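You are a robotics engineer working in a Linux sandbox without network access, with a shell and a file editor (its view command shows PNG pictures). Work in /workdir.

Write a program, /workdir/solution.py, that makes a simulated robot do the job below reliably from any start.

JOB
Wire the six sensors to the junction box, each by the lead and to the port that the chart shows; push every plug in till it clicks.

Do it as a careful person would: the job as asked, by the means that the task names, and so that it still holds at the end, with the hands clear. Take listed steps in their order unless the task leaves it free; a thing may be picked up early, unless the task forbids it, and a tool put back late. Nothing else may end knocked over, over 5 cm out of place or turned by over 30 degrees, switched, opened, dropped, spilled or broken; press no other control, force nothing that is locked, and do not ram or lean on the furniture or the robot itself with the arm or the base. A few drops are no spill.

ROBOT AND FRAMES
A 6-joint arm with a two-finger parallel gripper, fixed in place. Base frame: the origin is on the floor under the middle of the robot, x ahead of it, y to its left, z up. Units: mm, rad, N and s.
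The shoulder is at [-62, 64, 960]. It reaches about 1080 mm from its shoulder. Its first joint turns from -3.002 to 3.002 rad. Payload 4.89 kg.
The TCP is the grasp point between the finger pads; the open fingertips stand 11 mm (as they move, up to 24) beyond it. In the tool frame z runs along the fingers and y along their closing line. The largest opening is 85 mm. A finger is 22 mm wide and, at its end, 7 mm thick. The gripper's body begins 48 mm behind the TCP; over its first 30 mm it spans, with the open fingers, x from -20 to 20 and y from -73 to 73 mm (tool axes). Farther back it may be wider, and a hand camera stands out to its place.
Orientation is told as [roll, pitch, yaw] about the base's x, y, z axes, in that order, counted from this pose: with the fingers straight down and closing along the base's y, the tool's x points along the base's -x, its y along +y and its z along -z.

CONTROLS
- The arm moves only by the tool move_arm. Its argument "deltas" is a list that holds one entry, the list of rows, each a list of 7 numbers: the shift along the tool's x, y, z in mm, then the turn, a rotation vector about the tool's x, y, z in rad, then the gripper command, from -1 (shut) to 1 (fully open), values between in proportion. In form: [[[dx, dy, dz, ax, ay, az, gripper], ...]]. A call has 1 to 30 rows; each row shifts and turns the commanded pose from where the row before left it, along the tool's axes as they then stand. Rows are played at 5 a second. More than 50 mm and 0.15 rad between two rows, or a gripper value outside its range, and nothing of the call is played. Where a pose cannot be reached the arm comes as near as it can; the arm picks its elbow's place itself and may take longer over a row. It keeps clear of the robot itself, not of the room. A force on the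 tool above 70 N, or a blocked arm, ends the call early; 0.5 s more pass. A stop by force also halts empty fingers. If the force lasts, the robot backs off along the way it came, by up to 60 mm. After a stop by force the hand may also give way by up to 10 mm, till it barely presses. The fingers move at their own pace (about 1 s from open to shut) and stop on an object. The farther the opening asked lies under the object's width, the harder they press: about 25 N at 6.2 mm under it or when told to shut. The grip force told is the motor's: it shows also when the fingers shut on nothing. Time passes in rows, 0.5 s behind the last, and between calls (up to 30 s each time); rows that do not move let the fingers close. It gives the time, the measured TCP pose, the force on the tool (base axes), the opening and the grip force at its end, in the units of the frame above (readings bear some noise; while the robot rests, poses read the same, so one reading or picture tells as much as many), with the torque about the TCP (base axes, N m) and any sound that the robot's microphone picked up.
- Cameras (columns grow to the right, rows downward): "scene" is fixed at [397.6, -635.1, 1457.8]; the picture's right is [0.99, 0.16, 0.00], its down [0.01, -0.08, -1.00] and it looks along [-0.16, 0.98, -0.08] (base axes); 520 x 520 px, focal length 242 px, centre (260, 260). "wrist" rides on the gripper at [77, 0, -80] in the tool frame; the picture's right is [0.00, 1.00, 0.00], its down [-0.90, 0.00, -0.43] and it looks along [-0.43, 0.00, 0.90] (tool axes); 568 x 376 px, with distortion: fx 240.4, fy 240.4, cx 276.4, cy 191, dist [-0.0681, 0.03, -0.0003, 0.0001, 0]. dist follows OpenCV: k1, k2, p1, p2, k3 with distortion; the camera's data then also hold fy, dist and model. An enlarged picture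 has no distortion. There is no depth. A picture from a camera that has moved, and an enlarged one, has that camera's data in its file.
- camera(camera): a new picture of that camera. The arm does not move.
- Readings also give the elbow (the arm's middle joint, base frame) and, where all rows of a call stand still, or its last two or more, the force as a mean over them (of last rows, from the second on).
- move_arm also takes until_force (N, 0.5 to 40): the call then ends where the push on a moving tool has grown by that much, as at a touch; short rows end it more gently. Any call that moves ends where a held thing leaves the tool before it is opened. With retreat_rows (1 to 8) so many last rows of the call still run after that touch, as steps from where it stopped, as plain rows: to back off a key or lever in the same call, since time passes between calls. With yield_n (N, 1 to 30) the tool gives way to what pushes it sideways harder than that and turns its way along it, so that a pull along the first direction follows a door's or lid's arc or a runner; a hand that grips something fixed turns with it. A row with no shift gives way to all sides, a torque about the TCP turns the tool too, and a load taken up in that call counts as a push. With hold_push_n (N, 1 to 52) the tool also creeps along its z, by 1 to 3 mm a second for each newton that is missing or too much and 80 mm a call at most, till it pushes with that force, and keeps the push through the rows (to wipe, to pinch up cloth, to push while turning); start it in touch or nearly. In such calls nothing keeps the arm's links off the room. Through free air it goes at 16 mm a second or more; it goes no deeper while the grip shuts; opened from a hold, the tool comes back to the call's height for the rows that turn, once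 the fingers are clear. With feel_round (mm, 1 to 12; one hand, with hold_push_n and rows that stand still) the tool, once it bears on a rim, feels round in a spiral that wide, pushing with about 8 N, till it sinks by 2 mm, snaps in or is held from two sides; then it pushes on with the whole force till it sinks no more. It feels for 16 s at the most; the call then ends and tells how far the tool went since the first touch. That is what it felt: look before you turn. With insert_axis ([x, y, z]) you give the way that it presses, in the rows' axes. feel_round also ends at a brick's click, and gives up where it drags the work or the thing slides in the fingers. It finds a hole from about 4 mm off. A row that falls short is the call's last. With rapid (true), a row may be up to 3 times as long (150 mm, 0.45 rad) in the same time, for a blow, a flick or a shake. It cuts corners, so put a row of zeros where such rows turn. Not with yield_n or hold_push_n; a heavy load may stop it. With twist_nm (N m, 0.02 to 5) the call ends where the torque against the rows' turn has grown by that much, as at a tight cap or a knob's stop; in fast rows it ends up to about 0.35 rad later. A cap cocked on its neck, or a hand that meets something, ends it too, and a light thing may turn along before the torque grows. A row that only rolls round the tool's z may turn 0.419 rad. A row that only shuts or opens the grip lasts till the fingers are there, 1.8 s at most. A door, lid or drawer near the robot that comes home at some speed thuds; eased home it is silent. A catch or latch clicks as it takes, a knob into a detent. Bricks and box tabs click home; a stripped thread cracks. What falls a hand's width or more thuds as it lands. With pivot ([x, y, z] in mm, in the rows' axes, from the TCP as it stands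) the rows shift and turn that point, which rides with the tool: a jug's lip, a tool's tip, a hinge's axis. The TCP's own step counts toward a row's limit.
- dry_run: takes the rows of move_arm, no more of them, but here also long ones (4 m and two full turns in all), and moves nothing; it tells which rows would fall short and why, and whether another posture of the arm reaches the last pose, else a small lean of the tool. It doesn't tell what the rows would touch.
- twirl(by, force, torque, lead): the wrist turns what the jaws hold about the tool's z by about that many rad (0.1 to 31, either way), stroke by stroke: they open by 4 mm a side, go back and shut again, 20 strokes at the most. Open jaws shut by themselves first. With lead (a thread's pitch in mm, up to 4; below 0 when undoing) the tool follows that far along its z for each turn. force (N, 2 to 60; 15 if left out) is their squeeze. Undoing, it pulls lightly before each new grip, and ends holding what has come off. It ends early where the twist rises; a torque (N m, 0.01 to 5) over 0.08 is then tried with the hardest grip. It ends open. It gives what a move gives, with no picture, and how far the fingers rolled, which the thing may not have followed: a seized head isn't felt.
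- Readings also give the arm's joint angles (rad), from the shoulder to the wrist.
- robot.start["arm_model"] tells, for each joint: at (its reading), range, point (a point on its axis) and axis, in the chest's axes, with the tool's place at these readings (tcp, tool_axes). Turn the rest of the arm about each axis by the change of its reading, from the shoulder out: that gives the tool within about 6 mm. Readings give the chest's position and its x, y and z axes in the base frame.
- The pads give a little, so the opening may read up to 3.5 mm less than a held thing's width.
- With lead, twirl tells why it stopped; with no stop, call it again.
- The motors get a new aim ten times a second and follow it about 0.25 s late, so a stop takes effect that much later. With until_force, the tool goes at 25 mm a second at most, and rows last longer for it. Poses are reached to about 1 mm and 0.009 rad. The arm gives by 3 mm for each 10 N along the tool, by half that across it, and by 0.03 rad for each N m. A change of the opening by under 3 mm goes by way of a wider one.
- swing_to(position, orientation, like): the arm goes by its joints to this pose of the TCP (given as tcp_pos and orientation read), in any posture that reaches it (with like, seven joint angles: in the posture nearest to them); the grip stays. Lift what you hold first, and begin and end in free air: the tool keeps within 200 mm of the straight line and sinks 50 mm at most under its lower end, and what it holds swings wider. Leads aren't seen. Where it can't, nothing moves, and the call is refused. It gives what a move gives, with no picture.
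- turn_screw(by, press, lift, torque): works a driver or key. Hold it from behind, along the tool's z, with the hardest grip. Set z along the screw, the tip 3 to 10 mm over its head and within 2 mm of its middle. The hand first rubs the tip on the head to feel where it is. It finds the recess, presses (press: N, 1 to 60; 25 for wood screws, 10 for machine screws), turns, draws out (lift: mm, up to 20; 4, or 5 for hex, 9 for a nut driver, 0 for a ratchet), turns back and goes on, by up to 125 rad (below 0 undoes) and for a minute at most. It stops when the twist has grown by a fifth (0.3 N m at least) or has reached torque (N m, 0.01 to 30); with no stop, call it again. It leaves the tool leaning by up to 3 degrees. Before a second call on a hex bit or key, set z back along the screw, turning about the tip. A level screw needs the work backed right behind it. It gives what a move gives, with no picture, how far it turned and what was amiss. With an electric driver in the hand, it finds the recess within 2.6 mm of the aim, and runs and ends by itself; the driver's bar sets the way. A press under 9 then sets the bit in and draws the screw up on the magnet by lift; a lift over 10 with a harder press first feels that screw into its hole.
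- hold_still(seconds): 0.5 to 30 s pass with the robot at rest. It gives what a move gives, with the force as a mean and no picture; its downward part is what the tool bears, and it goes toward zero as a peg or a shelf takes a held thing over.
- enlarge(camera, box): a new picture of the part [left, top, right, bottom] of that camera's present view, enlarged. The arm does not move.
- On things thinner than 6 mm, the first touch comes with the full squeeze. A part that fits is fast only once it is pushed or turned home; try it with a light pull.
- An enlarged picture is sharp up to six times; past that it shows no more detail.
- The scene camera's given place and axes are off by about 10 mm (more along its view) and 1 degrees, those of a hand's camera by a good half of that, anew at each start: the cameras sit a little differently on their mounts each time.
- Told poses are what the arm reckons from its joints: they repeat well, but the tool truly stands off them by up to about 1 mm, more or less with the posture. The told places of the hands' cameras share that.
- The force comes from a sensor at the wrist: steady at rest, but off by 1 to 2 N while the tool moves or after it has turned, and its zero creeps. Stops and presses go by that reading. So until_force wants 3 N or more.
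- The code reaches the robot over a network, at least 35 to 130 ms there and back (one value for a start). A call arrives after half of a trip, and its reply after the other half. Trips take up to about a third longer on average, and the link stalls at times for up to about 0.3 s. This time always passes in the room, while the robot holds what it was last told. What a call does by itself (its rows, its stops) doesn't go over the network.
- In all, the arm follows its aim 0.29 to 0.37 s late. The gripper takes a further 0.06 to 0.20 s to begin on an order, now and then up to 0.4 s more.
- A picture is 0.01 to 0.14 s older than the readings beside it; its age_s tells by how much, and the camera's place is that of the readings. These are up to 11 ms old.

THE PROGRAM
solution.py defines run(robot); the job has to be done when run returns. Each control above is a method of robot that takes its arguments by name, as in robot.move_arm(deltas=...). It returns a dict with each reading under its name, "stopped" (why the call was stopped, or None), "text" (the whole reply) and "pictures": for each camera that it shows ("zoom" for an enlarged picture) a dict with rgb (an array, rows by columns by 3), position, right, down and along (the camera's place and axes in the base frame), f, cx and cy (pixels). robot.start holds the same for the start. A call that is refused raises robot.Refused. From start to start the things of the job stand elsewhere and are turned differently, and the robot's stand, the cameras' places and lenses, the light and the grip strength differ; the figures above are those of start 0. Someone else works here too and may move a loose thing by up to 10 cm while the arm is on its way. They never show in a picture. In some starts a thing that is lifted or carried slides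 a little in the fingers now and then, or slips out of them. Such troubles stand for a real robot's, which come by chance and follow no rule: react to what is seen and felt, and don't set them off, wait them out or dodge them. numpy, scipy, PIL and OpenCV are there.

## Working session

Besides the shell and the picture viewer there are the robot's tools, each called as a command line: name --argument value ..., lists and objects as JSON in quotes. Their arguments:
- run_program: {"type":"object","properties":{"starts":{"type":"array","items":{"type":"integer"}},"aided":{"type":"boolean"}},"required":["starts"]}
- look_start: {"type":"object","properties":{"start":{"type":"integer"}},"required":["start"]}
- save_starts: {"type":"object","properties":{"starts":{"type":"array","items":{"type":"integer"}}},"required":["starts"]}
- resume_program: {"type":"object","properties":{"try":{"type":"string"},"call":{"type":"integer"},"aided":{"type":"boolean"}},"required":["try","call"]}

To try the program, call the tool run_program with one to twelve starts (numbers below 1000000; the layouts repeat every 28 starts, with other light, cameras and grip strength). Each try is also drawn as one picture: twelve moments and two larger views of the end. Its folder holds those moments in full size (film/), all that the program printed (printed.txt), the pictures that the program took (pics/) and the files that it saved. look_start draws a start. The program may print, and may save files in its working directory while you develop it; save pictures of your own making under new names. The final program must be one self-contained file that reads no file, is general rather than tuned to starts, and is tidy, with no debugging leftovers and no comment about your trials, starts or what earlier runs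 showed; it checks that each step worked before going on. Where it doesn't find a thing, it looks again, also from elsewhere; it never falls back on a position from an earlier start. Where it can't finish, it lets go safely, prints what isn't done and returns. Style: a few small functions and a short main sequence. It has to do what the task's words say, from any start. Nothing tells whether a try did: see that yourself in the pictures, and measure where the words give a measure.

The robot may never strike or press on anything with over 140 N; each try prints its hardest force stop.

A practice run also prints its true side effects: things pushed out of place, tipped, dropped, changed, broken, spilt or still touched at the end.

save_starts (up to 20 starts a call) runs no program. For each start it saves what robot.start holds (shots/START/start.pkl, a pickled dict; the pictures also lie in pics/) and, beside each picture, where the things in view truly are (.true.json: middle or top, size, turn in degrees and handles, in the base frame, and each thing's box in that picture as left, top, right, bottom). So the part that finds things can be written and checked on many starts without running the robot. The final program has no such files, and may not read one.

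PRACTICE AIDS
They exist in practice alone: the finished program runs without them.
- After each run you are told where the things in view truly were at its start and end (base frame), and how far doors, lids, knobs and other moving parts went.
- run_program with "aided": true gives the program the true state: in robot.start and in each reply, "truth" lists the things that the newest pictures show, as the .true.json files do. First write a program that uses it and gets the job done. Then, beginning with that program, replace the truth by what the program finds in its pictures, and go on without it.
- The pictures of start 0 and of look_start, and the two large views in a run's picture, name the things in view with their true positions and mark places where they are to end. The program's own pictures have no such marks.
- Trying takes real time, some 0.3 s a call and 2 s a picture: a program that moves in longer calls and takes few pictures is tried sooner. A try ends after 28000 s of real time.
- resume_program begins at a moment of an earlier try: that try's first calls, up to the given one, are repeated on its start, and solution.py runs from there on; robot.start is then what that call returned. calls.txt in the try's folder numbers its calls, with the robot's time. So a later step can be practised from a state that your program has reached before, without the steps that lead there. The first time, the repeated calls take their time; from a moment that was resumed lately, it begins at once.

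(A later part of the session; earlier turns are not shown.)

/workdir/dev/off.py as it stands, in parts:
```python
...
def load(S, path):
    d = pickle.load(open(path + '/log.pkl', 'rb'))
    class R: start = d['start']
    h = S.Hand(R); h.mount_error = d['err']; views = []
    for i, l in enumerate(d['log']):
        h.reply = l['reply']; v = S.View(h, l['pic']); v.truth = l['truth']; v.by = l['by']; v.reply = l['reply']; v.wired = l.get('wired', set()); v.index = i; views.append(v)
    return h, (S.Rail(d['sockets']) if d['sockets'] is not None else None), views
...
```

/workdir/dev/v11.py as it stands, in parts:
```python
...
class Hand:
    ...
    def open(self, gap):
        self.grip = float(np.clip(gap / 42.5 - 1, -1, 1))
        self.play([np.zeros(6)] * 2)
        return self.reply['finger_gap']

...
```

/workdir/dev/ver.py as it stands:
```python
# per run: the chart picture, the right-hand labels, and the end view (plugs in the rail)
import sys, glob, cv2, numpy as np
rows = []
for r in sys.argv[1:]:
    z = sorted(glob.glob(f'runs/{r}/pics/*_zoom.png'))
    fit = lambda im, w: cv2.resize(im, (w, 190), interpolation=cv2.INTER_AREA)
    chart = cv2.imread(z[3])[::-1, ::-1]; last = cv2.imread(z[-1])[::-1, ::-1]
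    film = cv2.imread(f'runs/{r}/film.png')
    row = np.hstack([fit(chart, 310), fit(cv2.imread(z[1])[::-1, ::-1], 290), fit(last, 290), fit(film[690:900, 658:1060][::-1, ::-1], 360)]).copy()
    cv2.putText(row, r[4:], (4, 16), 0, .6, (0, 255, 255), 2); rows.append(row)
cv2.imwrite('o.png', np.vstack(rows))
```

View /workdir/o.png

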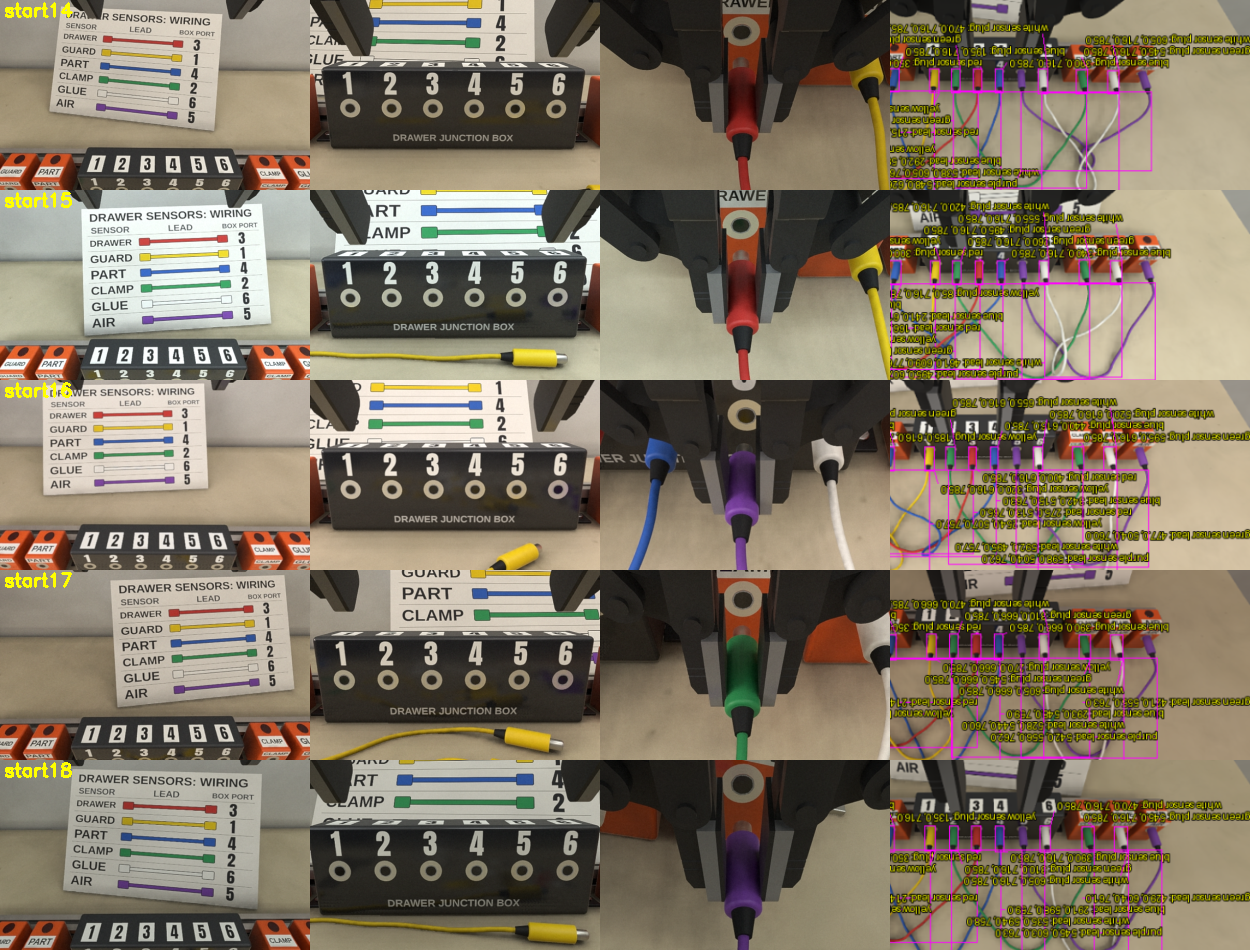

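run_program --starts '[19,20,21,22,23]'

```text
start 19: the program ran to its end; ended at 1227 s after 492 calls; force stops 0; side effects: none; picture: runs/033_start19/film.png
truly, at the start (base frame, mm): red sensor lead middle [731.0, 426.0, 743.0]; red sensor plug middle [860.0, 448.0, 747.0], turned -69.0 degrees; red sensor plug middle [842.0, 495.0, 747.0], turned -69.0 degrees; yellow sensor lead middle [346.0, 621.0, 743.0]; yellow sensor plug middle [462.0, 558.0, 747.0], turned -108.0 degrees; yellow sensor plug middle [477.0, 605.0, 747.0], turned -108.0 degrees; blue sensor lead middle [23.0, 515.0, 743.0]; blue sensor plug middle [154.0, 512.0, 747.0], turned 100.0 degrees; blue sensor plug middle [146.0, 561.0, 747.0], turned 101.0 degrees; green sensor lead middle [172.0, 564.0, 743.0]; green sensor plug middle [46.0, 526.0, 747.0], turned -85.0 degrees; green sensor plug middle [41.0, 576.0, 747.0], turned -85.0 degrees; white sensor lead middle [573.0, 528.0, 743.0]; white sensor plug middle [469.0, 456.0, 747.0], turned -58.0 degrees; white sensor plug middle [442.0, 499.0, 747.0], turned -58.0 degrees; purple sensor lead middle [772.0, 640.0, 743.0]
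truly, at the end (base frame, mm): red sensor lead middle [264.0, 561.0, 766.0]; red sensor plug middle [400.0, 666.0, 785.0], turned 155.0 degrees; red sensor plug middle [125.0, 666.0, 785.0], turned 177.0 degrees; yellow sensor lead middle [249.0, 556.0, 759.0]; yellow sensor plug middle [185.0, 666.0, 785.0], turned 86.0 degrees; yellow sensor plug middle [320.0, 666.0, 785.0], turned 177.0 degrees; blue sensor lead middle [342.0, 549.0, 759.0]; blue sensor plug middle [440.0, 666.0, 785.0], turned 5.0 degrees; blue sensor plug middle [245.0, 666.0, 785.0], turned 161.0 degrees; green sensor lead middle [478.0, 555.0, 760.0]; green sensor plug middle [360.0, 666.0, 785.0], turned -131.0 degrees; green sensor plug middle [595.0, 666.0, 785.0], turned -31.0 degrees; white sensor lead middle [578.0, 554.0, 770.0]; white sensor plug middle [520.0, 666.0, 785.0], turned -1.0 degrees; white sensor plug middle [655.0, 666.0, 785.0], turned 179.0 degrees; purple sensor lead middle [596.0, 554.0, 760.0]

start 20: the program ran to its end; ended at 1121 s after 459 calls; force stops 0; side effects: none; picture: runs/033_start20/film.png
truly, at the start (base frame, mm): red sensor lead middle [708.0, 640.0, 743.0]; red sensor plug middle [821.0, 573.0, 747.0], turned -145.0 degrees; red sensor plug middle [838.0, 619.0, 747.0], turned 71.0 degrees; yellow sensor lead middle [342.0, 697.0, 743.0]; yellow sensor plug middle [460.0, 647.0, 747.0], turned -109.0 degrees; yellow sensor plug middle [476.0, 695.0, 747.0], turned -109.0 degrees; blue sensor lead middle [-49.0, 598.0, 743.0]; blue sensor plug middle [78.0, 562.0, 747.0], turned 85.0 degrees; blue sensor plug middle [82.0, 612.0, 747.0], turned 86.0 degrees; green sensor lead middle [58.0, 717.0, 743.0]; green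 sensor plug middle [-60.0, 710.0, 747.0], turned -78.0 degrees; green sensor plug middle [-70.0, 759.0, 747.0], turned -78.0 degrees; white sensor lead middle [413.0, 533.0, 743.0]; white sensor plug middle [291.0, 485.0, 747.0], turned -80.0 degrees; white sensor plug middle [281.0, 534.0, 747.0], turned -80.0 degrees; purple sensor lead middle [759.0, 591.0, 743.0]
truly, at the end (base frame, mm): red sensor lead middle [217.0, 611.0, 766.0]; red sensor plug middle [350.0, 716.0, 785.0], turned 5.0 degrees; red sensor plug middle [75.0, 716.0, 785.0], turned 179.0 degrees; yellow sensor lead middle [213.0, 595.0, 759.0]; yellow sensor plug middle [270.0, 716.0, 785.0], turned 112.0 degrees; yellow sensor plug middle [135.0, 716.0, 785.0], turned 179.0 degrees; blue sensor lead middle [292.0, 599.0, 759.0]; blue sensor plug middle [390.0, 716.0, 785.0], turned 1.0 degrees; blue sensor plug middle [195.0, 716.0, 785.0], turned 9.0 degrees; green sensor lead middle [413.0, 608.0, 763.0]; green sensor plug middle [310.0, 716.0, 785.0], turned -153.0 degrees; green sensor plug middle [545.0, 716.0, 785.0], turned 179.0 degrees; white sensor lead middle [542.0, 611.0, 756.0]; white sensor plug middle [605.0, 716.0, 785.0], turned 0.0 degrees; white sensor plug middle [470.0, 716.0, 785.0], turned -178.0 degrees; purple sensor lead middle [548.0, 604.0, 765.0]

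start 21: the program ran to its end; ended at 1008 s after 411 calls; force stops 0; side effects: none; picture: runs/033_start21/film.png
truly, at the start (base frame, mm): red sensor lead middle [588.0, 636.0, 743.0]; red sensor plug middle [678.0, 543.0, 747.0], turned 50.0 degrees; red sensor plug middle [710.0, 582.0, 747.0], turned 51.0 degrees; yellow sensor lead middle [336.0, 690.0, 743.0]; yellow sensor plug middle [464.0, 661.0, 747.0], turned -92.0 degrees; yellow sensor plug middle [465.0, 711.0, 747.0], turned -92.0 degrees; blue sensor lead middle [-47.0, 564.0, 743.0]; blue sensor plug middle [84.0, 569.0, 747.0], turned 104.0 degrees; blue sensor plug middle [73.0, 618.0, 747.0], turned 104.0 degrees; green sensor lead middle [50.0, 638.0, 743.0]; green sensor plug middle [-78.0, 664.0, 747.0], turned -113.0 degrees; green sensor plug middle [-59.0, 710.0, 747.0], turned -113.0 degrees; white sensor lead middle [502.0, 597.0, 743.0]; white sensor plug middle [389.0, 570.0, 747.0], turned -67.0 degrees; white sensor plug middle [369.0, 615.0, 747.0], turned -67.0 degrees; purple sensor lead middle [715.0, 677.0, 743.0]
truly, at the end (base frame, mm): red sensor lead middle [212.0, 660.0, 769.0]; red sensor plug middle [350.0, 766.0, 785.0], turned 13.0 degrees; red sensor plug middle [75.0, 766.0, 785.0], turned 106.0 degrees; yellow sensor lead middle [203.0, 668.0, 758.0]; yellow sensor plug middle [135.0, 766.0, 785.0], turned 25.0 degrees; yellow sensor plug middle [270.0, 766.0, 785.0], turned 177.0 degrees; blue sensor lead middle [293.0, 648.0, 760.0]; blue sensor plug middle [390.0, 766.0, 785.0], turned -143.0 degrees; blue sensor plug middle [195.0, 766.0, 785.0], turned 174.0 degrees; green sensor lead middle [431.0, 654.0, 763.0]; green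 sensor plug middle [310.0, 766.0, 785.0], turned -4.0 degrees; green sensor plug middle [545.0, 766.0, 785.0], turned -5.0 degrees; white sensor lead middle [524.0, 646.0, 759.0]; white sensor plug middle [470.0, 766.0, 785.0], turned -155.0 degrees; white sensor plug middle [605.0, 766.0, 785.0], turned 0.0 degrees; purple sensor lead middle [540.0, 664.0, 762.0]

start 22: the program ran to its end; ended at 1048 s after 411 calls; force stops 0; side effects: none; picture: runs/033_start22/film.png
truly, at the start (base frame, mm): red sensor lead middle [656.0, 408.0, 740.0]; red sensor plug middle [777.0, 459.0, 747.0], turned -55.0 degrees; yellow sensor lead middle [301.0, 570.0, 743.0]; yellow sensor plug middle [433.0, 579.0, 747.0], turned -75.0 degrees; yellow sensor plug middle [420.0, 627.0, 747.0], turned -76.0 degrees; blue sensor lead middle [-29.0, 504.0, 743.0]; blue sensor plug middle [99.0, 471.0, 747.0], turned 87.0 degrees; blue sensor plug middle [102.0, 521.0, 747.0], turned 87.0 degrees; green sensor lead middle [64.0, 612.0, 743.0]; green sensor plug middle [-55.0, 557.0, 747.0], turned -77.0 degrees; green sensor plug middle [-67.0, 606.0, 747.0], turned -76.0 degrees; white sensor lead middle [487.0, 490.0, 743.0]; white sensor plug middle [361.0, 454.0, 747.0], turned -85.0 degrees; white sensor plug middle [356.0, 504.0, 747.0], turned -85.0 degrees; purple sensor lead middle [696.0, 621.0, 743.0]; purple sensor plug middle [566.0, 600.0, 747.0], turned -92.0 degrees
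truly, at the end (base frame, mm): red sensor lead middle [213.0, 562.0, 762.0]; red sensor plug middle [350.0, 666.0, 785.0], turned 2.0 degrees; red sensor plug middle [75.0, 666.0, 785.0], turned 0.0 degrees; yellow sensor lead middle [203.0, 571.0, 756.0]; yellow sensor plug middle [135.0, 666.0, 785.0], turned 54.0 degrees; yellow sensor plug middle [270.0, 666.0, 785.0], turned 3.0 degrees; blue sensor lead middle [290.0, 548.0, 761.0]; blue sensor plug middle [390.0, 666.0, 785.0], turned 2.0 degrees; blue sensor plug middle [195.0, 666.0, 785.0], turned 145.0 degrees; green sensor lead middle [430.0, 554.0, 762.0]; green sensor plug middle [310.0, 666.0, 785.0], turned -1.0 degrees; green sensor plug middle [545.0, 666.0, 785.0], turned 179.0 degrees; white sensor lead middle [530.0, 544.0, 760.0]; white sensor plug middle [470.0, 666.0, 785.0], turned 8.0 degrees; white sensor plug middle [605.0, 666.0, 785.0], turned -179.0 degrees; purple sensor lead middle [547.0, 555.0, 759.0]

start 23: the program ran to its end; ended at 1137 s after 427 calls; force stops 0; side effects: none; picture: runs/033_start23/film.png
truly, at the start (base frame, mm): red sensor lead middle [519.0, 453.0, 746.0]; red sensor plug middle [650.0, 435.0, 747.0], turned -88.0 degrees; red sensor plug middle [642.0, 487.0, 747.0], turned 103.0 degrees; yellow sensor lead middle [326.0, 564.0, 743.0]; yellow sensor plug middle [455.0, 591.0, 747.0], turned -67.0 degrees; yellow sensor plug middle [435.0, 637.0, 747.0], turned -67.0 degrees; blue sensor lead middle [-3.0, 509.0, 743.0]; blue sensor plug middle [128.0, 515.0, 747.0], turned 104.0 degrees; blue sensor plug middle [117.0, 563.0, 747.0], turned 119.0 degrees; green sensor lead middle [47.0, 569.0, 744.0]; green sensor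 plug middle [-81.0, 547.0, 747.0], turned 94.0 degrees; green sensor plug middle [-84.0, 597.0, 747.0], turned 94.0 degrees; white sensor lead middle [370.0, 471.0, 743.0]; white sensor plug middle [238.0, 447.0, 747.0], turned -95.0 degrees; white sensor plug middle [243.0, 496.0, 747.0], turned -104.0 degrees; purple sensor lead middle [578.0, 498.0, 743.0]
truly, at the end (base frame, mm): red sensor lead middle [217.0, 561.0, 761.0]; red sensor plug middle [350.0, 666.0, 785.0], turned -35.0 degrees; red sensor plug middle [75.0, 666.0, 785.0], turned -179.0 degrees; yellow sensor lead middle [209.0, 543.0, 760.0]; yellow sensor plug middle [270.0, 666.0, 785.0], turned -164.0 degrees; yellow sensor plug middle [135.0, 666.0, 785.0], turned -177.0 degrees; blue sensor lead middle [291.0, 550.0, 758.0]; blue sensor plug middle [390.0, 666.0, 785.0], turned -121.0 degrees; blue sensor plug middle [195.0, 666.0, 785.0], turned -2.0 degrees; green sensor lead middle [426.0, 572.0, 767.0]; green sensor plug middle [310.0, 666.0, 785.0], turned -57.0 degrees; green sensor plug middle [545.0, 666.0, 785.0], turned -179.0 degrees; white sensor lead middle [539.0, 544.0, 760.0]; white sensor plug middle [470.0, 666.0, 785.0], turned 16.0 degrees; white sensor plug middle [605.0, 666.0, 785.0], turned -180.0 degrees; purple sensor lead middle [548.0, 553.0, 762.0]
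```

```bash
cd /workdir; cat runs/033_start*/printed.txt | head; python dev/ver.py 033_start19 033_start20 033_start21 033_start22 033_start23; cp o.png o_ver.png; cat > dev/steps.py <<'E'
# steps of a clean run that did not end with an aim picture (or had a repeated aim): hover picture + duration
import sys, glob, json, cv2, numpy as np
ims = []
for r in sys.argv[1:]:
    t = {int(l.split()[0]): float(l.split()[1]) for l in open(f'runs/{r}/calls.txt') if l[0].isdigit()}
    en = [int(l.split()[0]) for l in open(f'runs/{r}/calls.txt') if 'enlarge' in l][4:]
    z = sorted(glob.glob(f'runs/{r}/pics/*_zoom.png'))[4:]
    kind = ''
    for f in z:
        j = json.load(open(f[:-3] + 'json')); j = j.get('camera', j) if isinstance(j.get('camera'), dict) else j
        h = j['position'][2]; kind += 'S' if h > 1050 else 'H' if abs(np.array(j['along'])[2]) > .8 and h > 900 else 'A'
    steps = [i for i in range(len(kind)) if kind[i] == 'S' and (i == 0 or kind[i-1] != 'S')] + [len(kind)]
    out = []
    for a, b in zip(steps, steps[1:]):
        k = kind[a:b]
        if 'A' in k: out.append('.'); continue
        dur = t[en[b]] - t[en[b-1]] if b < len(en) else 0; out.append('[%s %.0fs]' % (k.replace('SSSS', 's'), dur))
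        im = cv2.resize(cv2.imread(z[b-1])[::-1, ::-1], (200, 130), interpolation=cv2.INTER_AREA).copy()
        cv2.putText(im, '%s %.0fs' % (r[9:], dur), (3, 14), 0, .5, (0, 0, 255), 2); ims.append(im)
    print(r, 'aims', kind.count('A'), ''.join(out))
while len(ims) % 6: ims.append(ims[0] * 0)
cv2.imwrite('o.png', np.vstack([np.hstack(ims[i:i + 6]) for i in range(0, len(ims), 6)]))
E
python dev/steps.py 032_start1{4,5,6,7,8} 033_start{19,20,21,22,23}
```

```text
032_start14 aims 12 [sH 25s][sH 10s]............
032_start15 aims 12 [sH 24s]............
032_start16 aims 13 [sH 25s].......[sH 11s][sH 10s]....[sH 27s]..
032_start17 aims 12 ..[sH 22s].......[sH 10s]...
032_start18 aims 12 ............
033_start19 aims 13 [sH 23s]......[sH 22s]....[sH 25s]...
033_start20 aims 12 [sH 27s]........[sH 6s]..[sH 23s]..
033_start21 aims 12 ............
033_start22 aims 12 ............
033_start23 aims 12 ......[sH 17s]......
```

View /workdir/o_ver.png

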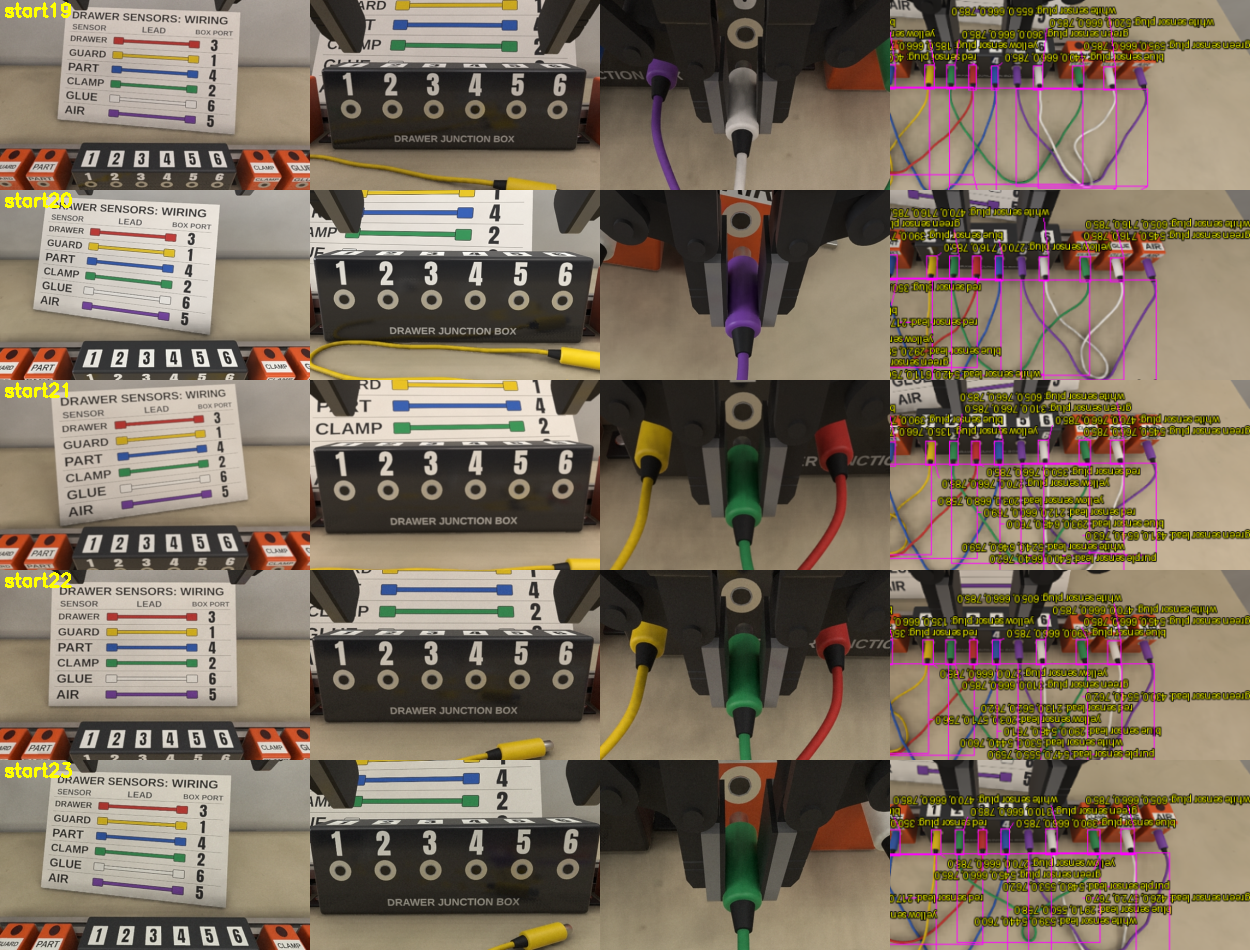

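View /workdir/o.png

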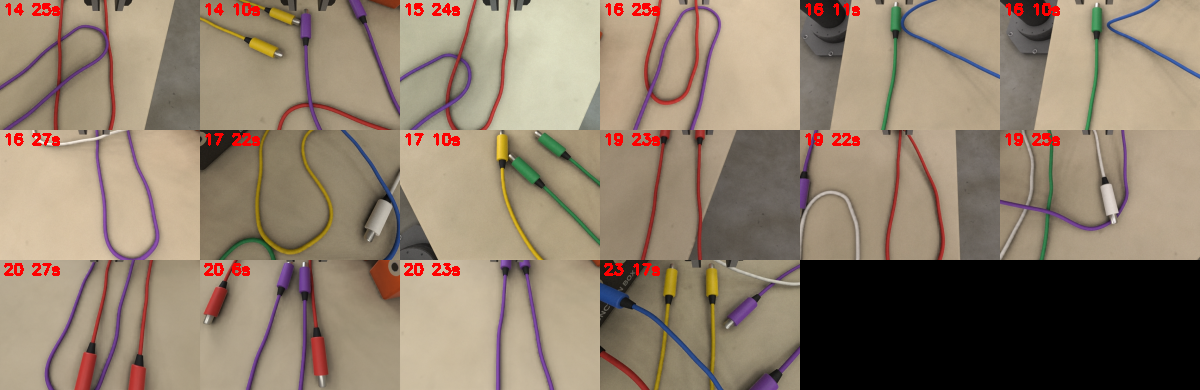

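```bash
cd /workdir && cat > dev/steps2.py <<'E'
import sys, glob, json, cv2, numpy as np
ims = []
for r in sys.argv[1:]:
    C = [l.split() for l in open(f'runs/{r}/calls.txt') if l[0].isdigit()]; t = {int(c[0]): float(c[1]) for c in C}
    en = [int(c[0]) for c in C if c[3] == 'enlarge'][4:]; z = sorted(glob.glob(f'runs/{r}/pics/*_zoom.png'))[4:]; kind = ''; P = []
    for f in z:
        j = json.load(open(f[:-3] + 'json')); j = j['camera'] if isinstance(j.get('camera'), dict) else j
        h = j['position'][2]; P.append(j['position']); kind += 'S' if h > 1050 else 'H' if abs(np.array(j['along'])[2]) > .8 and h > 900 else 'A'
    steps = [i for i in range(len(kind)) if kind[i] == 'S' and (i == 0 or kind[i-1] != 'S')] + [len(kind)]
    print(r, ' '.join('%s@%d' % (kind[a:b].replace('SSSS', ''), P[b-1][0]) for a, b in zip(steps, steps[1:])))
    for a, b in zip(steps, steps[1:]):
        if b >= len(en): continue
        n0, n1 = en[b-1], en[b]; k = kind[a:b]
        if ('A' not in k and t[n1] - t[n0] < 20) or ('A' in k and ('H' not in k or n1 - n0 != 8)): print('   ', k, 'call', n0, [round(t[n+1] - t[n], 1) for n in range(n0, n1 - 1)])
E
python dev/steps2.py 032_start14 032_start16 032_start17 033_start19 033_start20 033_start23 | cut -c1-220
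```

```text
032_start14 H@725 H@551 HA@135 HA@270 HA@195 HA@389 HA@645 HA@430 HA@604 HA@470 HA@544 HA@310 HA@349 HA@75
    SSSSH call 52 [1.6, 2.5, 1.4, 1.6, 2.5]
    SSSSHA call 78 [1.9, 1.5, 4.6, 2.4, 1.7, 2.4]
    SSSSHA call 101 [1.7, 1.5, 4.5, 1.6, 1.8, 2.6]
    SSSSHA call 128 [1.8, 1.5, 4.8, 1.6, 1.7, 2.4]
    SSSSHA call 151 [1.7, 1.5, 4.7, 1.6, 1.6, 2.6]
    SSSSHA call 178 [1.8, 1.4, 4.5, 1.6, 1.7, 2.4]
    SSSSHA call 201 [1.7, 1.5, 4.5, 1.4, 1.6, 2.6]
    SSSSHA call 228 [1.8, 1.5, 4.5, 1.6, 1.6, 2.2]
    SSSSHA call 251 [1.8, 1.5, 4.6, 2.5, 1.6, 2.4]
    SSSSHA call 278 [1.9, 1.4, 4.7, 2.0, 1.6, 2.5]
    SSSSHA call 301 [1.7, 1.5, 4.4, 1.7, 1.6, 2.6]
    SSSSHA call 328 [1.8, 1.5, 4.6, 1.5, 1.6, 2.8]
032_start16 H@687 HA@654 HA@519 HA@184 HA@319 HA@244 HA@439 HA@594 H@420 H@419 A@593 HA@359 HA@400 HA@124 H@729 HA@714 HA@479
    SSSSHA call 64 [1.8, 1.6, 4.3, 1.6, 1.6, 2.1]
    SSSSHA call 87 [1.7, 1.4, 4.4, 1.3, 1.6, 2.4]
    SSSSHA call 114 [1.7, 1.4, 4.6, 2.4, 1.5, 2.4]
    SSSSHA call 137 [1.7, 1.4, 4.4, 1.6, 1.5, 2.6]
    SSSSHA call 164 [1.7, 1.4, 4.5, 1.5, 1.6, 2.4]
    SSSSHA call 187 [1.7, 1.4, 4.4, 1.6, 1.5, 2.6]
    SSSSHA call 214 [1.7, 1.4, 4.5, 2.4, 1.6, 2.4]
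    SSSSH call 229 [1.5, 2.6, 1.6, 1.6, 3.5]
    SSSSH call 243 [1.4, 2.5, 1.4, 1.5, 3.6]
    SSSSA call 266 [1.6, 1.4, 4.6, 2.0, 1.5, 2.6]
    SSSSHA call 289 [1.7, 1.4, 4.6, 1.5, 1.6, 2.5]
    SSSSHA call 316 [1.7, 1.5, 4.2, 1.4, 1.6, 2.7]
    SSSSHA call 339 [1.7, 1.5, 4.4, 1.6, 1.5, 2.2]
    SSSSHA call 384 [1.7, 1.4, 4.6, 1.8, 1.5, 2.4]
032_start17 HA@389 HA@196 H@277 HA@350 HA@74 HA@430 HA@665 HA@469 HA@605 HA@270 H@41 HA@135 HA@310 HA@545
    SSSSHA call 46 [1.7, 1.3, 4.6, 1.9, 1.5, 2.6]
    SSSSHA call 69 [1.7, 1.3, 4.8, 2.0, 1.5, 2.3]
    SSSSHA call 114 [1.7, 1.4, 4.4, 1.5, 1.5, 2.8]
    SSSSHA call 137 [1.6, 1.4, 4.5, 1.8, 1.5, 2.4]
    SSSSHA call 164 [1.7, 1.4, 4.4, 1.5, 1.6, 2.5]
    SSSSHA call 187 [1.7, 1.3, 4.5, 2.0, 1.5, 2.3]
    SSSSHA call 214 [1.7, 1.4, 4.4, 1.7, 1.5, 2.3]
    SSSSHA call 237 [1.8, 1.3, 4.6, 2.1, 1.6, 2.3]
    SSSSHA call 264 [1.7, 1.3, 4.6, 2.3, 1.6, 2.5]
    SSSSH call 279 [1.4, 2.8, 1.3, 1.5, 2.6]
    SSSSHA call 301 [1.7, 1.4, 4.5, 2.0, 1.5, 2.2]
    SSSSHA call 328 [1.7, 1.4, 4.5, 2.4, 1.5, 2.5]
033_start19 H@754 HA@184 HA@321 HA@245 HA@440 HA@595 HA@361 H@649 HA@401 HA@125 HA@480 HA@697 H@582 HA@520 HA@654 HA@521
    SSSSHA call 64 [1.6, 1.3, 4.5, 2.0, 1.5, 2.2]
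    SSSSHA call 87 [1.6, 1.3, 4.2, 1.5, 1.5, 2.5]
    SSSSHA call 114 [1.6, 1.3, 4.5, 1.7, 1.5, 2.3]
    SSSSHA call 137 [1.6, 1.3, 4.5, 2.0, 1.5, 2.6]
    SSSSHA call 164 [1.7, 1.3, 4.5, 1.5, 1.4, 2.3]
    SSSSHA call 187 [1.7, 1.3, 4.7, 1.3, 1.5, 2.5]
    SSSSHA call 232 [1.7, 1.3, 4.2, 1.5, 1.5, 2.7]
    SSSSHA call 255 [1.6, 1.3, 4.5, 1.9, 1.5, 2.1]
    SSSSHA call 282 [1.6, 1.3, 4.5, 1.9, 1.5, 2.5]
    SSSSHA call 305 [1.7, 1.3, 4.5, 1.5, 1.5, 2.3]
    SSSSHA call 350 [2.1, 9.5, 3.0, 1.5, 1.6, 2.3]
    SSSSHA call 377 [1.7, 1.3, 4.4, 1.5, 1.5, 2.1]
033_start20 H@803 HA@271 HA@136 HA@606 HA@471 HA@196 HA@390 HA@311 HA@545 H@721 HA@351 HA@76 H@737 HA@430 HA@644
    SSSSHA call 64 [1.6, 1.3, 4.3, 1.3, 1.4, 2.4]
    SSSSHA call 87 [1.6, 1.3, 4.2, 1.4, 1.4, 2.3]
    SSSSHA call 114 [1.7, 1.3, 4.2, 1.4, 1.5, 2.2]
    SSSSHA call 137 [1.6, 1.3, 4.3, 1.5, 1.4, 2.2]
    SSSSHA call 164 [1.7, 1.3, 4.2, 1.5, 1.4, 2.2]
    SSSSHA call 187 [1.6, 1.3, 4.3, 1.5, 1.4, 2.4]
    SSSSHA call 214 [1.6, 1.3, 4.3, 1.3, 1.4, 2.6]
    SSSSHA call 237 [1.7, 1.2, 4.3, 1.5, 1.4, 2.3]
    SSSSH call 252 [1.4, 1.4, 3.0]
    SSSSHA call 276 [1.5, 1.3, 4.2, 1.5, 1.4, 2.6]
    SSSSHA call 299 [1.7, 1.3, 4.2, 1.5, 1.4, 2.0]
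    SSSSHA call 344 [1.6, 1.3, 4.3, 1.5, 1.4, 2.4]
033_start23 HA@390 HA@195 HA@349 HA@74 HA@470 HA@605 H@379 HA@270 HA@135 HA@429 HA@665 HA@309 HA@544
    SSSSHA call 46 [1.8, 1.4, 4.4, 1.6, 1.6, 2.7]
    SSSSHA call 69 [1.8, 1.4, 4.4, 1.6, 1.6, 2.5]
    SSSSHA call 96 [1.8, 1.4, 4.3, 1.6, 1.6, 2.8]
    SSSSHA call 119 [1.8, 1.4, 4.4, 1.6, 1.6, 2.2]
    SSSSHA call 146 [1.9, 1.4, 4.4, 1.4, 1.6, 2.4]
    SSSSHA call 169 [1.8, 1.4, 4.5, 1.6, 1.6, 2.2]
    SSSSH call 184 [1.6, 3.4, 1.6, 3.9, 1.8, 1.6, 3.0]
    SSSSHA call 212 [1.8, 1.4, 4.6, 2.4, 1.6, 2.6]
    SSSSHA call 235 [1.8, 1.4, 4.6, 2.4, 1.6, 2.4]
    SSSSHA call 262 [1.7, 1.4, 4.4, 1.4, 1.5, 2.6]
    SSSSHA call 285 [1.7, 1.5, 4.3, 1.6, 1.6, 2.4]
    SSSSHA call 312 [2.0, 1.4, 4.5, 2.5, 1.6, 2.6]
```

```bash
cd /workdir && cat > solution.py <<'E'
def run(robot):
    print({k: robot.start.get(k) for k in ('time_s', 'tcp_pos', 'finger_gap', 'stopped', 'heard')})
E
python - <<'E'
import glob, cv2, numpy as np
r = '/workdir/runs/033_start19'
en = [int(l.split()[0]) for l in open(r + '/calls.txt') if 'enlarge' in l]; z = sorted(glob.glob(r + '/pics/*_zoom.png'))
k = en.index(350)
cv2.imwrite('/workdir/o.png', np.hstack([cv2.resize(cv2.imread(z[i])[::-1, ::-1], (380, 250), interpolation=cv2.INTER_AREA) for i in (k - 1, k, len(z) - 1)]))
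E
```

```text
(no output)
```

resume_program --try "033_start23" --call 188

```text
start 23: the program ran to its end; ended at 499 s after 0 calls; force stops 0; side effects: none; picture: runs/034_start23/film.png
truly, at the start (base frame, mm): red sensor lead middle [519.0, 453.0, 746.0]; red sensor plug middle [650.0, 435.0, 747.0], turned -88.0 degrees; red sensor plug middle [642.0, 487.0, 747.0], turned 103.0 degrees; yellow sensor lead middle [326.0, 564.0, 743.0]; yellow sensor plug middle [455.0, 591.0, 747.0], turned -67.0 degrees; yellow sensor plug middle [435.0, 637.0, 747.0], turned -67.0 degrees; blue sensor lead middle [-3.0, 509.0, 743.0]; blue sensor plug middle [128.0, 515.0, 747.0], turned 104.0 degrees; blue sensor plug middle [117.0, 563.0, 747.0], turned 119.0 degrees; green sensor lead middle [47.0, 569.0, 744.0]; green sensor plug middle [-81.0, 547.0, 747.0], turned 94.0 degrees; green sensor plug middle [-84.0, 597.0, 747.0], turned 94.0 degrees; white sensor lead middle [370.0, 471.0, 743.0]; white sensor plug middle [238.0, 447.0, 747.0], turned -95.0 degrees; white sensor plug middle [243.0, 496.0, 747.0], turned -104.0 degrees; purple sensor lead middle [578.0, 498.0, 743.0]
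truly, at the end (base frame, mm): red sensor lead middle [217.0, 561.0, 763.0]; red sensor plug middle [350.0, 666.0, 785.0], turned 19.0 degrees; red sensor plug middle [75.0, 666.0, 785.0], turned -180.0 degrees; yellow sensor lead middle [327.0, 563.0, 743.0]; yellow sensor plug middle [453.0, 599.0, 747.0], turned -62.0 degrees; yellow sensor plug middle [435.0, 637.0, 747.0], turned 114.0 degrees; blue sensor lead middle [290.0, 549.0, 760.0]; blue sensor plug middle [390.0, 666.0, 785.0], turned -179.0 degrees; blue sensor plug middle [195.0, 666.0, 785.0], turned 0.0 degrees; green sensor lead middle [47.0, 577.0, 744.0]; green sensor plug middle [-81.0, 569.0, 747.0], turned 85.0 degrees; green sensor plug middle [-75.0, 621.0, 747.0], turned 60.0 degrees; white sensor lead middle [532.0, 543.0, 763.0]; white sensor plug middle [470.0, 666.0, 785.0], turned -38.0 degrees; white sensor plug middle [605.0, 666.0, 785.0], turned -180.0 degrees; purple sensor lead middle [505.0, 455.0, 743.0]
{'time_s': 498.7, 'tcp_pos': [452.0, 587.1, 838.7], 'finger_gap': 0.0, 'stopped': 'stopped in row 2: the held thing left the tool; the commanded pose is now the measured one', 'heard': None}
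```

```bash
cd /workdir && cp dev/v13.py solution.py && cmp solution.py runs/033_start23/solution.py && echo restored
```

```text
restored
```

View /workdir/o.png

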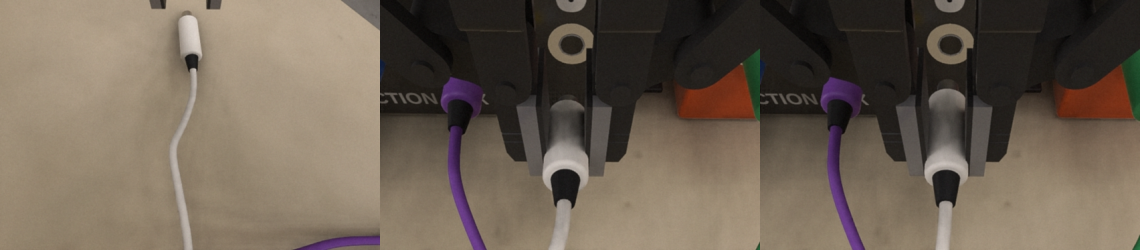

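run_program --starts '[24,25,26,27]'

```text
start 24: the program ran to its end; ended at 1002 s after 411 calls; force stops 0; side effects: none; picture: runs/035_start24/film.png
truly, at the start (base frame, mm): red sensor lead middle [674.0, 415.0, 741.0]; red sensor plug middle [802.0, 447.0, 747.0], turned -64.0 degrees; red sensor plug middle [780.0, 492.0, 747.0], turned -64.0 degrees; yellow sensor lead middle [282.0, 609.0, 743.0]; yellow sensor plug middle [396.0, 543.0, 747.0], turned -110.0 degrees; yellow sensor plug middle [412.0, 590.0, 747.0], turned -110.0 degrees; blue sensor lead middle [-54.0, 508.0, 743.0]; blue sensor plug middle [78.0, 513.0, 747.0], turned 104.0 degrees; blue sensor plug middle [67.0, 562.0, 747.0], turned -80.0 degrees; green sensor lead middle [94.0, 564.0, 745.0]; green sensor plug middle [-34.0, 585.0, 747.0], turned 71.0 degrees; green sensor plug middle [-18.0, 632.0, 747.0], turned -109.0 degrees; white sensor lead middle [346.0, 495.0, 743.0]; white sensor plug middle [217.0, 472.0, 747.0], turned -91.0 degrees; white sensor plug middle [218.0, 522.0, 747.0], turned -91.0 degrees; purple sensor lead middle [625.0, 610.0, 743.0]
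truly, at the end (base frame, mm): red sensor lead middle [212.0, 561.0, 762.0]; red sensor plug middle [350.0, 666.0, 785.0], turned -1.0 degrees; red sensor plug middle [75.0, 666.0, 785.0], turned 1.0 degrees; yellow sensor lead middle [199.0, 557.0, 759.0]; yellow sensor plug middle [135.0, 666.0, 785.0], turned 146.0 degrees; yellow sensor plug middle [270.0, 666.0, 785.0], turned 172.0 degrees; blue sensor lead middle [291.0, 547.0, 762.0]; blue sensor plug middle [390.0, 666.0, 785.0], turned -6.0 degrees; blue sensor plug middle [195.0, 666.0, 785.0], turned 24.0 degrees; green sensor lead middle [427.0, 554.0, 763.0]; green sensor plug middle [310.0, 666.0, 785.0], turned -5.0 degrees; green sensor plug middle [545.0, 666.0, 785.0], turned -41.0 degrees; white sensor lead middle [543.0, 544.0, 760.0]; white sensor plug middle [470.0, 666.0, 785.0], turned -1.0 degrees; white sensor plug middle [605.0, 666.0, 785.0], turned -12.0 degrees; purple sensor lead middle [546.0, 554.0, 760.0]

start 25: the program ran to its end; ended at 1157 s after 435 calls; force stops 0; side effects: none; picture: runs/035_start25/film.png
truly, at the start (base frame, mm): red sensor lead middle [613.0, 368.0, 742.0]; red sensor plug middle [744.0, 382.0, 747.0], turned -72.0 degrees; red sensor plug middle [729.0, 430.0, 747.0], turned -72.0 degrees; yellow sensor lead middle [295.0, 601.0, 743.0]; yellow sensor plug middle [405.0, 549.0, 747.0], turned -120.0 degrees; yellow sensor plug middle [430.0, 593.0, 747.0], turned -120.0 degrees; blue sensor lead middle [-39.0, 458.0, 743.0]; blue sensor plug middle [75.0, 412.0, 747.0], turned 65.0 degrees; blue sensor plug middle [96.0, 457.0, 747.0], turned -116.0 degrees; green sensor lead middle [124.0, 553.0, 743.0]; white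 sensor lead middle [425.0, 373.0, 743.0]; white sensor plug middle [295.0, 391.0, 747.0], turned 71.0 degrees; white sensor plug middle [311.0, 439.0, 747.0], turned 71.0 degrees; purple sensor lead middle [646.0, 469.0, 743.0]; purple sensor plug middle [512.0, 475.0, 747.0], turned -114.0 degrees; purple sensor plug middle [532.0, 521.0, 747.0], turned -114.0 degrees
truly, at the end (base frame, mm): red sensor lead middle [166.0, 513.0, 764.0]; red sensor plug middle [300.0, 616.0, 785.0], turned 0.0 degrees; red sensor plug middle [25.0, 616.0, 785.0], turned -7.0 degrees; yellow sensor lead middle [155.0, 496.0, 770.0]; yellow sensor plug middle [85.0, 616.0, 785.0], turned -6.0 degrees; yellow sensor plug middle [220.0, 616.0, 785.0], turned 180.0 degrees; blue sensor lead middle [258.0, 500.0, 763.0]; blue sensor plug middle [340.0, 616.0, 785.0], turned 42.0 degrees; blue sensor plug middle [145.0, 616.0, 785.0], turned 177.0 degrees; green sensor lead middle [371.0, 504.0, 761.0]; green sensor plug middle [260.0, 616.0, 785.0], turned 179.0 degrees; green sensor plug middle [495.0, 616.0, 785.0], turned 124.0 degrees; white sensor lead middle [491.0, 494.0, 759.0]; white sensor plug middle [420.0, 616.0, 785.0], turned 4.0 degrees; white sensor plug middle [555.0, 616.0, 785.0], turned 176.0 degrees; purple sensor lead middle [506.0, 505.0, 760.0]

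start 26: the program ran to its end; ended at 1480 s after 577 calls; force stops 0; side effects: none; picture: runs/035_start26/film.png
truly, at the start (base frame, mm): red sensor lead middle [601.0, 622.0, 743.0]; yellow sensor lead middle [248.0, 719.0, 743.0]; yellow sensor plug middle [371.0, 671.0, 747.0], turned -100.0 degrees; yellow sensor plug middle [380.0, 721.0, 747.0], turned -100.0 degrees; blue sensor lead middle [27.0, 547.0, 743.0]; blue sensor plug middle [157.0, 564.0, 747.0], turned 109.0 degrees; blue sensor plug middle [142.0, 611.0, 747.0], turned 110.0 degrees; green sensor lead middle [105.0, 694.0, 743.0]; green sensor plug middle [-10.0, 670.0, 747.0], turned -69.0 degrees; green sensor plug middle [-28.0, 717.0, 747.0], turned -69.0 degrees; white sensor lead middle [502.0, 534.0, 743.0]; white sensor plug middle [376.0, 570.0, 747.0], turned 63.0 degrees; white sensor plug middle [398.0, 615.0, 747.0], turned 64.0 degrees; purple sensor lead middle [635.0, 723.0, 743.0]; sample cup middle [-450.0, 780.0, 1130.0], turned -90.0 degrees
truly, at the end (base frame, mm): red sensor lead middle [215.0, 663.0, 760.0]; red sensor plug middle [350.0, 766.0, 785.0], turned 174.0 degrees; red sensor plug middle [75.0, 766.0, 785.0], turned 178.0 degrees; yellow sensor lead middle [212.0, 644.0, 759.0]; yellow sensor plug middle [270.0, 766.0, 785.0], turned 165.0 degrees; yellow sensor plug middle [135.0, 766.0, 785.0], turned 180.0 degrees; blue sensor lead middle [309.0, 650.0, 761.0]; blue sensor plug middle [390.0, 766.0, 785.0], turned 167.0 degrees; blue sensor plug middle [195.0, 766.0, 785.0], turned 179.0 degrees; green sensor lead middle [420.0, 656.0, 760.0]; green sensor plug middle [310.0, 766.0, 785.0], turned -25.0 degrees; green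 sensor plug middle [545.0, 766.0, 785.0], turned -1.0 degrees; white sensor lead middle [546.0, 646.0, 757.0]; white sensor plug middle [470.0, 766.0, 785.0], turned -5.0 degrees; white sensor plug middle [605.0, 766.0, 785.0], turned 1.0 degrees; purple sensor lead middle [547.0, 658.0, 765.0]

start 27: the program ran to its end; ended at 1134 s after 452 calls; force stops 0; side effects: none; picture: runs/035_start27/film.png
truly, at the start (base frame, mm): red sensor lead middle [565.0, 496.0, 748.0]; red sensor plug middle [696.0, 506.0, 749.0], turned 84.0 degrees; red sensor plug middle [681.0, 560.0, 747.0], turned 104.0 degrees; yellow sensor lead middle [299.0, 693.0, 743.0]; yellow sensor plug middle [414.0, 637.0, 747.0], turned -111.0 degrees; yellow sensor plug middle [432.0, 684.0, 747.0], turned -111.0 degrees; blue sensor lead middle [-14.0, 486.0, 743.0]; blue sensor plug middle [117.0, 474.0, 747.0], turned 96.0 degrees; blue sensor plug middle [112.0, 524.0, 747.0], turned -85.0 degrees; green sensor lead middle [132.0, 558.0, 743.0]; green sensor plug middle [3.0, 594.0, 747.0], turned -123.0 degrees; green sensor plug middle [31.0, 636.0, 747.0], turned -123.0 degrees; white sensor lead middle [415.0, 512.0, 744.0]; white sensor plug middle [285.0, 521.0, 747.0], turned 73.0 degrees; white sensor plug middle [297.0, 568.0, 747.0], turned 75.0 degrees; purple sensor lead middle [602.0, 527.0, 743.0]
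truly, at the end (base frame, mm): red sensor lead middle [165.0, 613.0, 761.0]; red sensor plug middle [300.0, 716.0, 785.0], turned -180.0 degrees; red sensor plug middle [25.0, 716.0, 785.0], turned 0.0 degrees; yellow sensor lead middle [164.0, 594.0, 761.0]; yellow sensor plug middle [220.0, 716.0, 785.0], turned 17.0 degrees; yellow sensor plug middle [85.0, 716.0, 785.0], turned 179.0 degrees; blue sensor lead middle [241.0, 599.0, 758.0]; blue sensor plug middle [340.0, 716.0, 785.0], turned -155.0 degrees; blue sensor plug middle [145.0, 716.0, 785.0], turned 0.0 degrees; green sensor lead middle [379.0, 604.0, 761.0]; green sensor plug middle [260.0, 716.0, 785.0], turned -136.0 degrees; green sensor plug middle [495.0, 716.0, 785.0], turned 180.0 degrees; white sensor lead middle [536.0, 650.0, 772.0]; white sensor plug middle [555.0, 716.0, 785.0], turned -171.0 degrees; white sensor plug middle [420.0, 716.0, 785.0], turned 0.0 degrees; purple sensor lead middle [504.0, 607.0, 757.0]
```

```bash
cd /workdir; cat runs/035_start*/printed.txt | head; python dev/ver.py 035_start24 035_start25 035_start26 035_start27; cp o.png o_ver.png; python dev/steps.py 035_start2{4,5,6,7}; python dev/steps2.py 035_start25 035_start26 035_start27 | grep -v 'SSSSHA call [0-9]* \[[12]\.[0-9], 1\.[0-9], 4\.[0-9], [12]\.[0-9], 1\.[0-9], [23]\.[0-9]\]' | cut -c1-220
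```

```text
035_start24 aims 12 ............
035_start25 aims 13 .............
035_start26 aims 14 ....[sH 26s]......[sH 29s]....
035_start27 aims 13 ...........[sH 32s]..
035_start25 HA@301 HA@26 HA@86 HA@221 HA@616 HA@381 HA@557 HA@421 HA@496 A@496 HA@261 HA@342 HA@147
    SSSSA call 270 [1.6, 1.5, 4.4, 2.0, 1.6, 2.4]
035_start26 HA@581 HA@469 HA@389 HA@195 H@394 HA@350 HA@75 HA@269 HA@134 HA@540 HA@309 H@557 HA@656 HA@430 A@389 HA@195
    SSSSHA call 355 [1.8, 1.4, 4.2, 1.6, 1.6, 1.1, 2.8, 4.4, 1.7, 2.2, 1.4, 1.5, 1.2, 1.6, 4.3, 1.6, 2.2, 1.6, 1.6, 1.2, 1.5, 4.4, 1.8, 1.6, 1.5, 1.2, 1.6, 4.3, 1.8, 2.3, 1.6, 1.5, 1.2, 1.4, 4.4, 1.5, 2.4, 1.6, 1.6, 1.1,
    SSSSA call 462 [1.7, 1.4, 4.2, 1.6, 1.6, 2.6]
035_start27 HA@341 HA@146 HA@301 HA@26 HA@220 HA@85 HA@611 HA@381 HA@261 HA@496 HA@495 H@421 HA@556 HA@420
    SSSSHA call 269 [2.0, 7.1, 3.0, 1.5, 1.4, 2.3]
```

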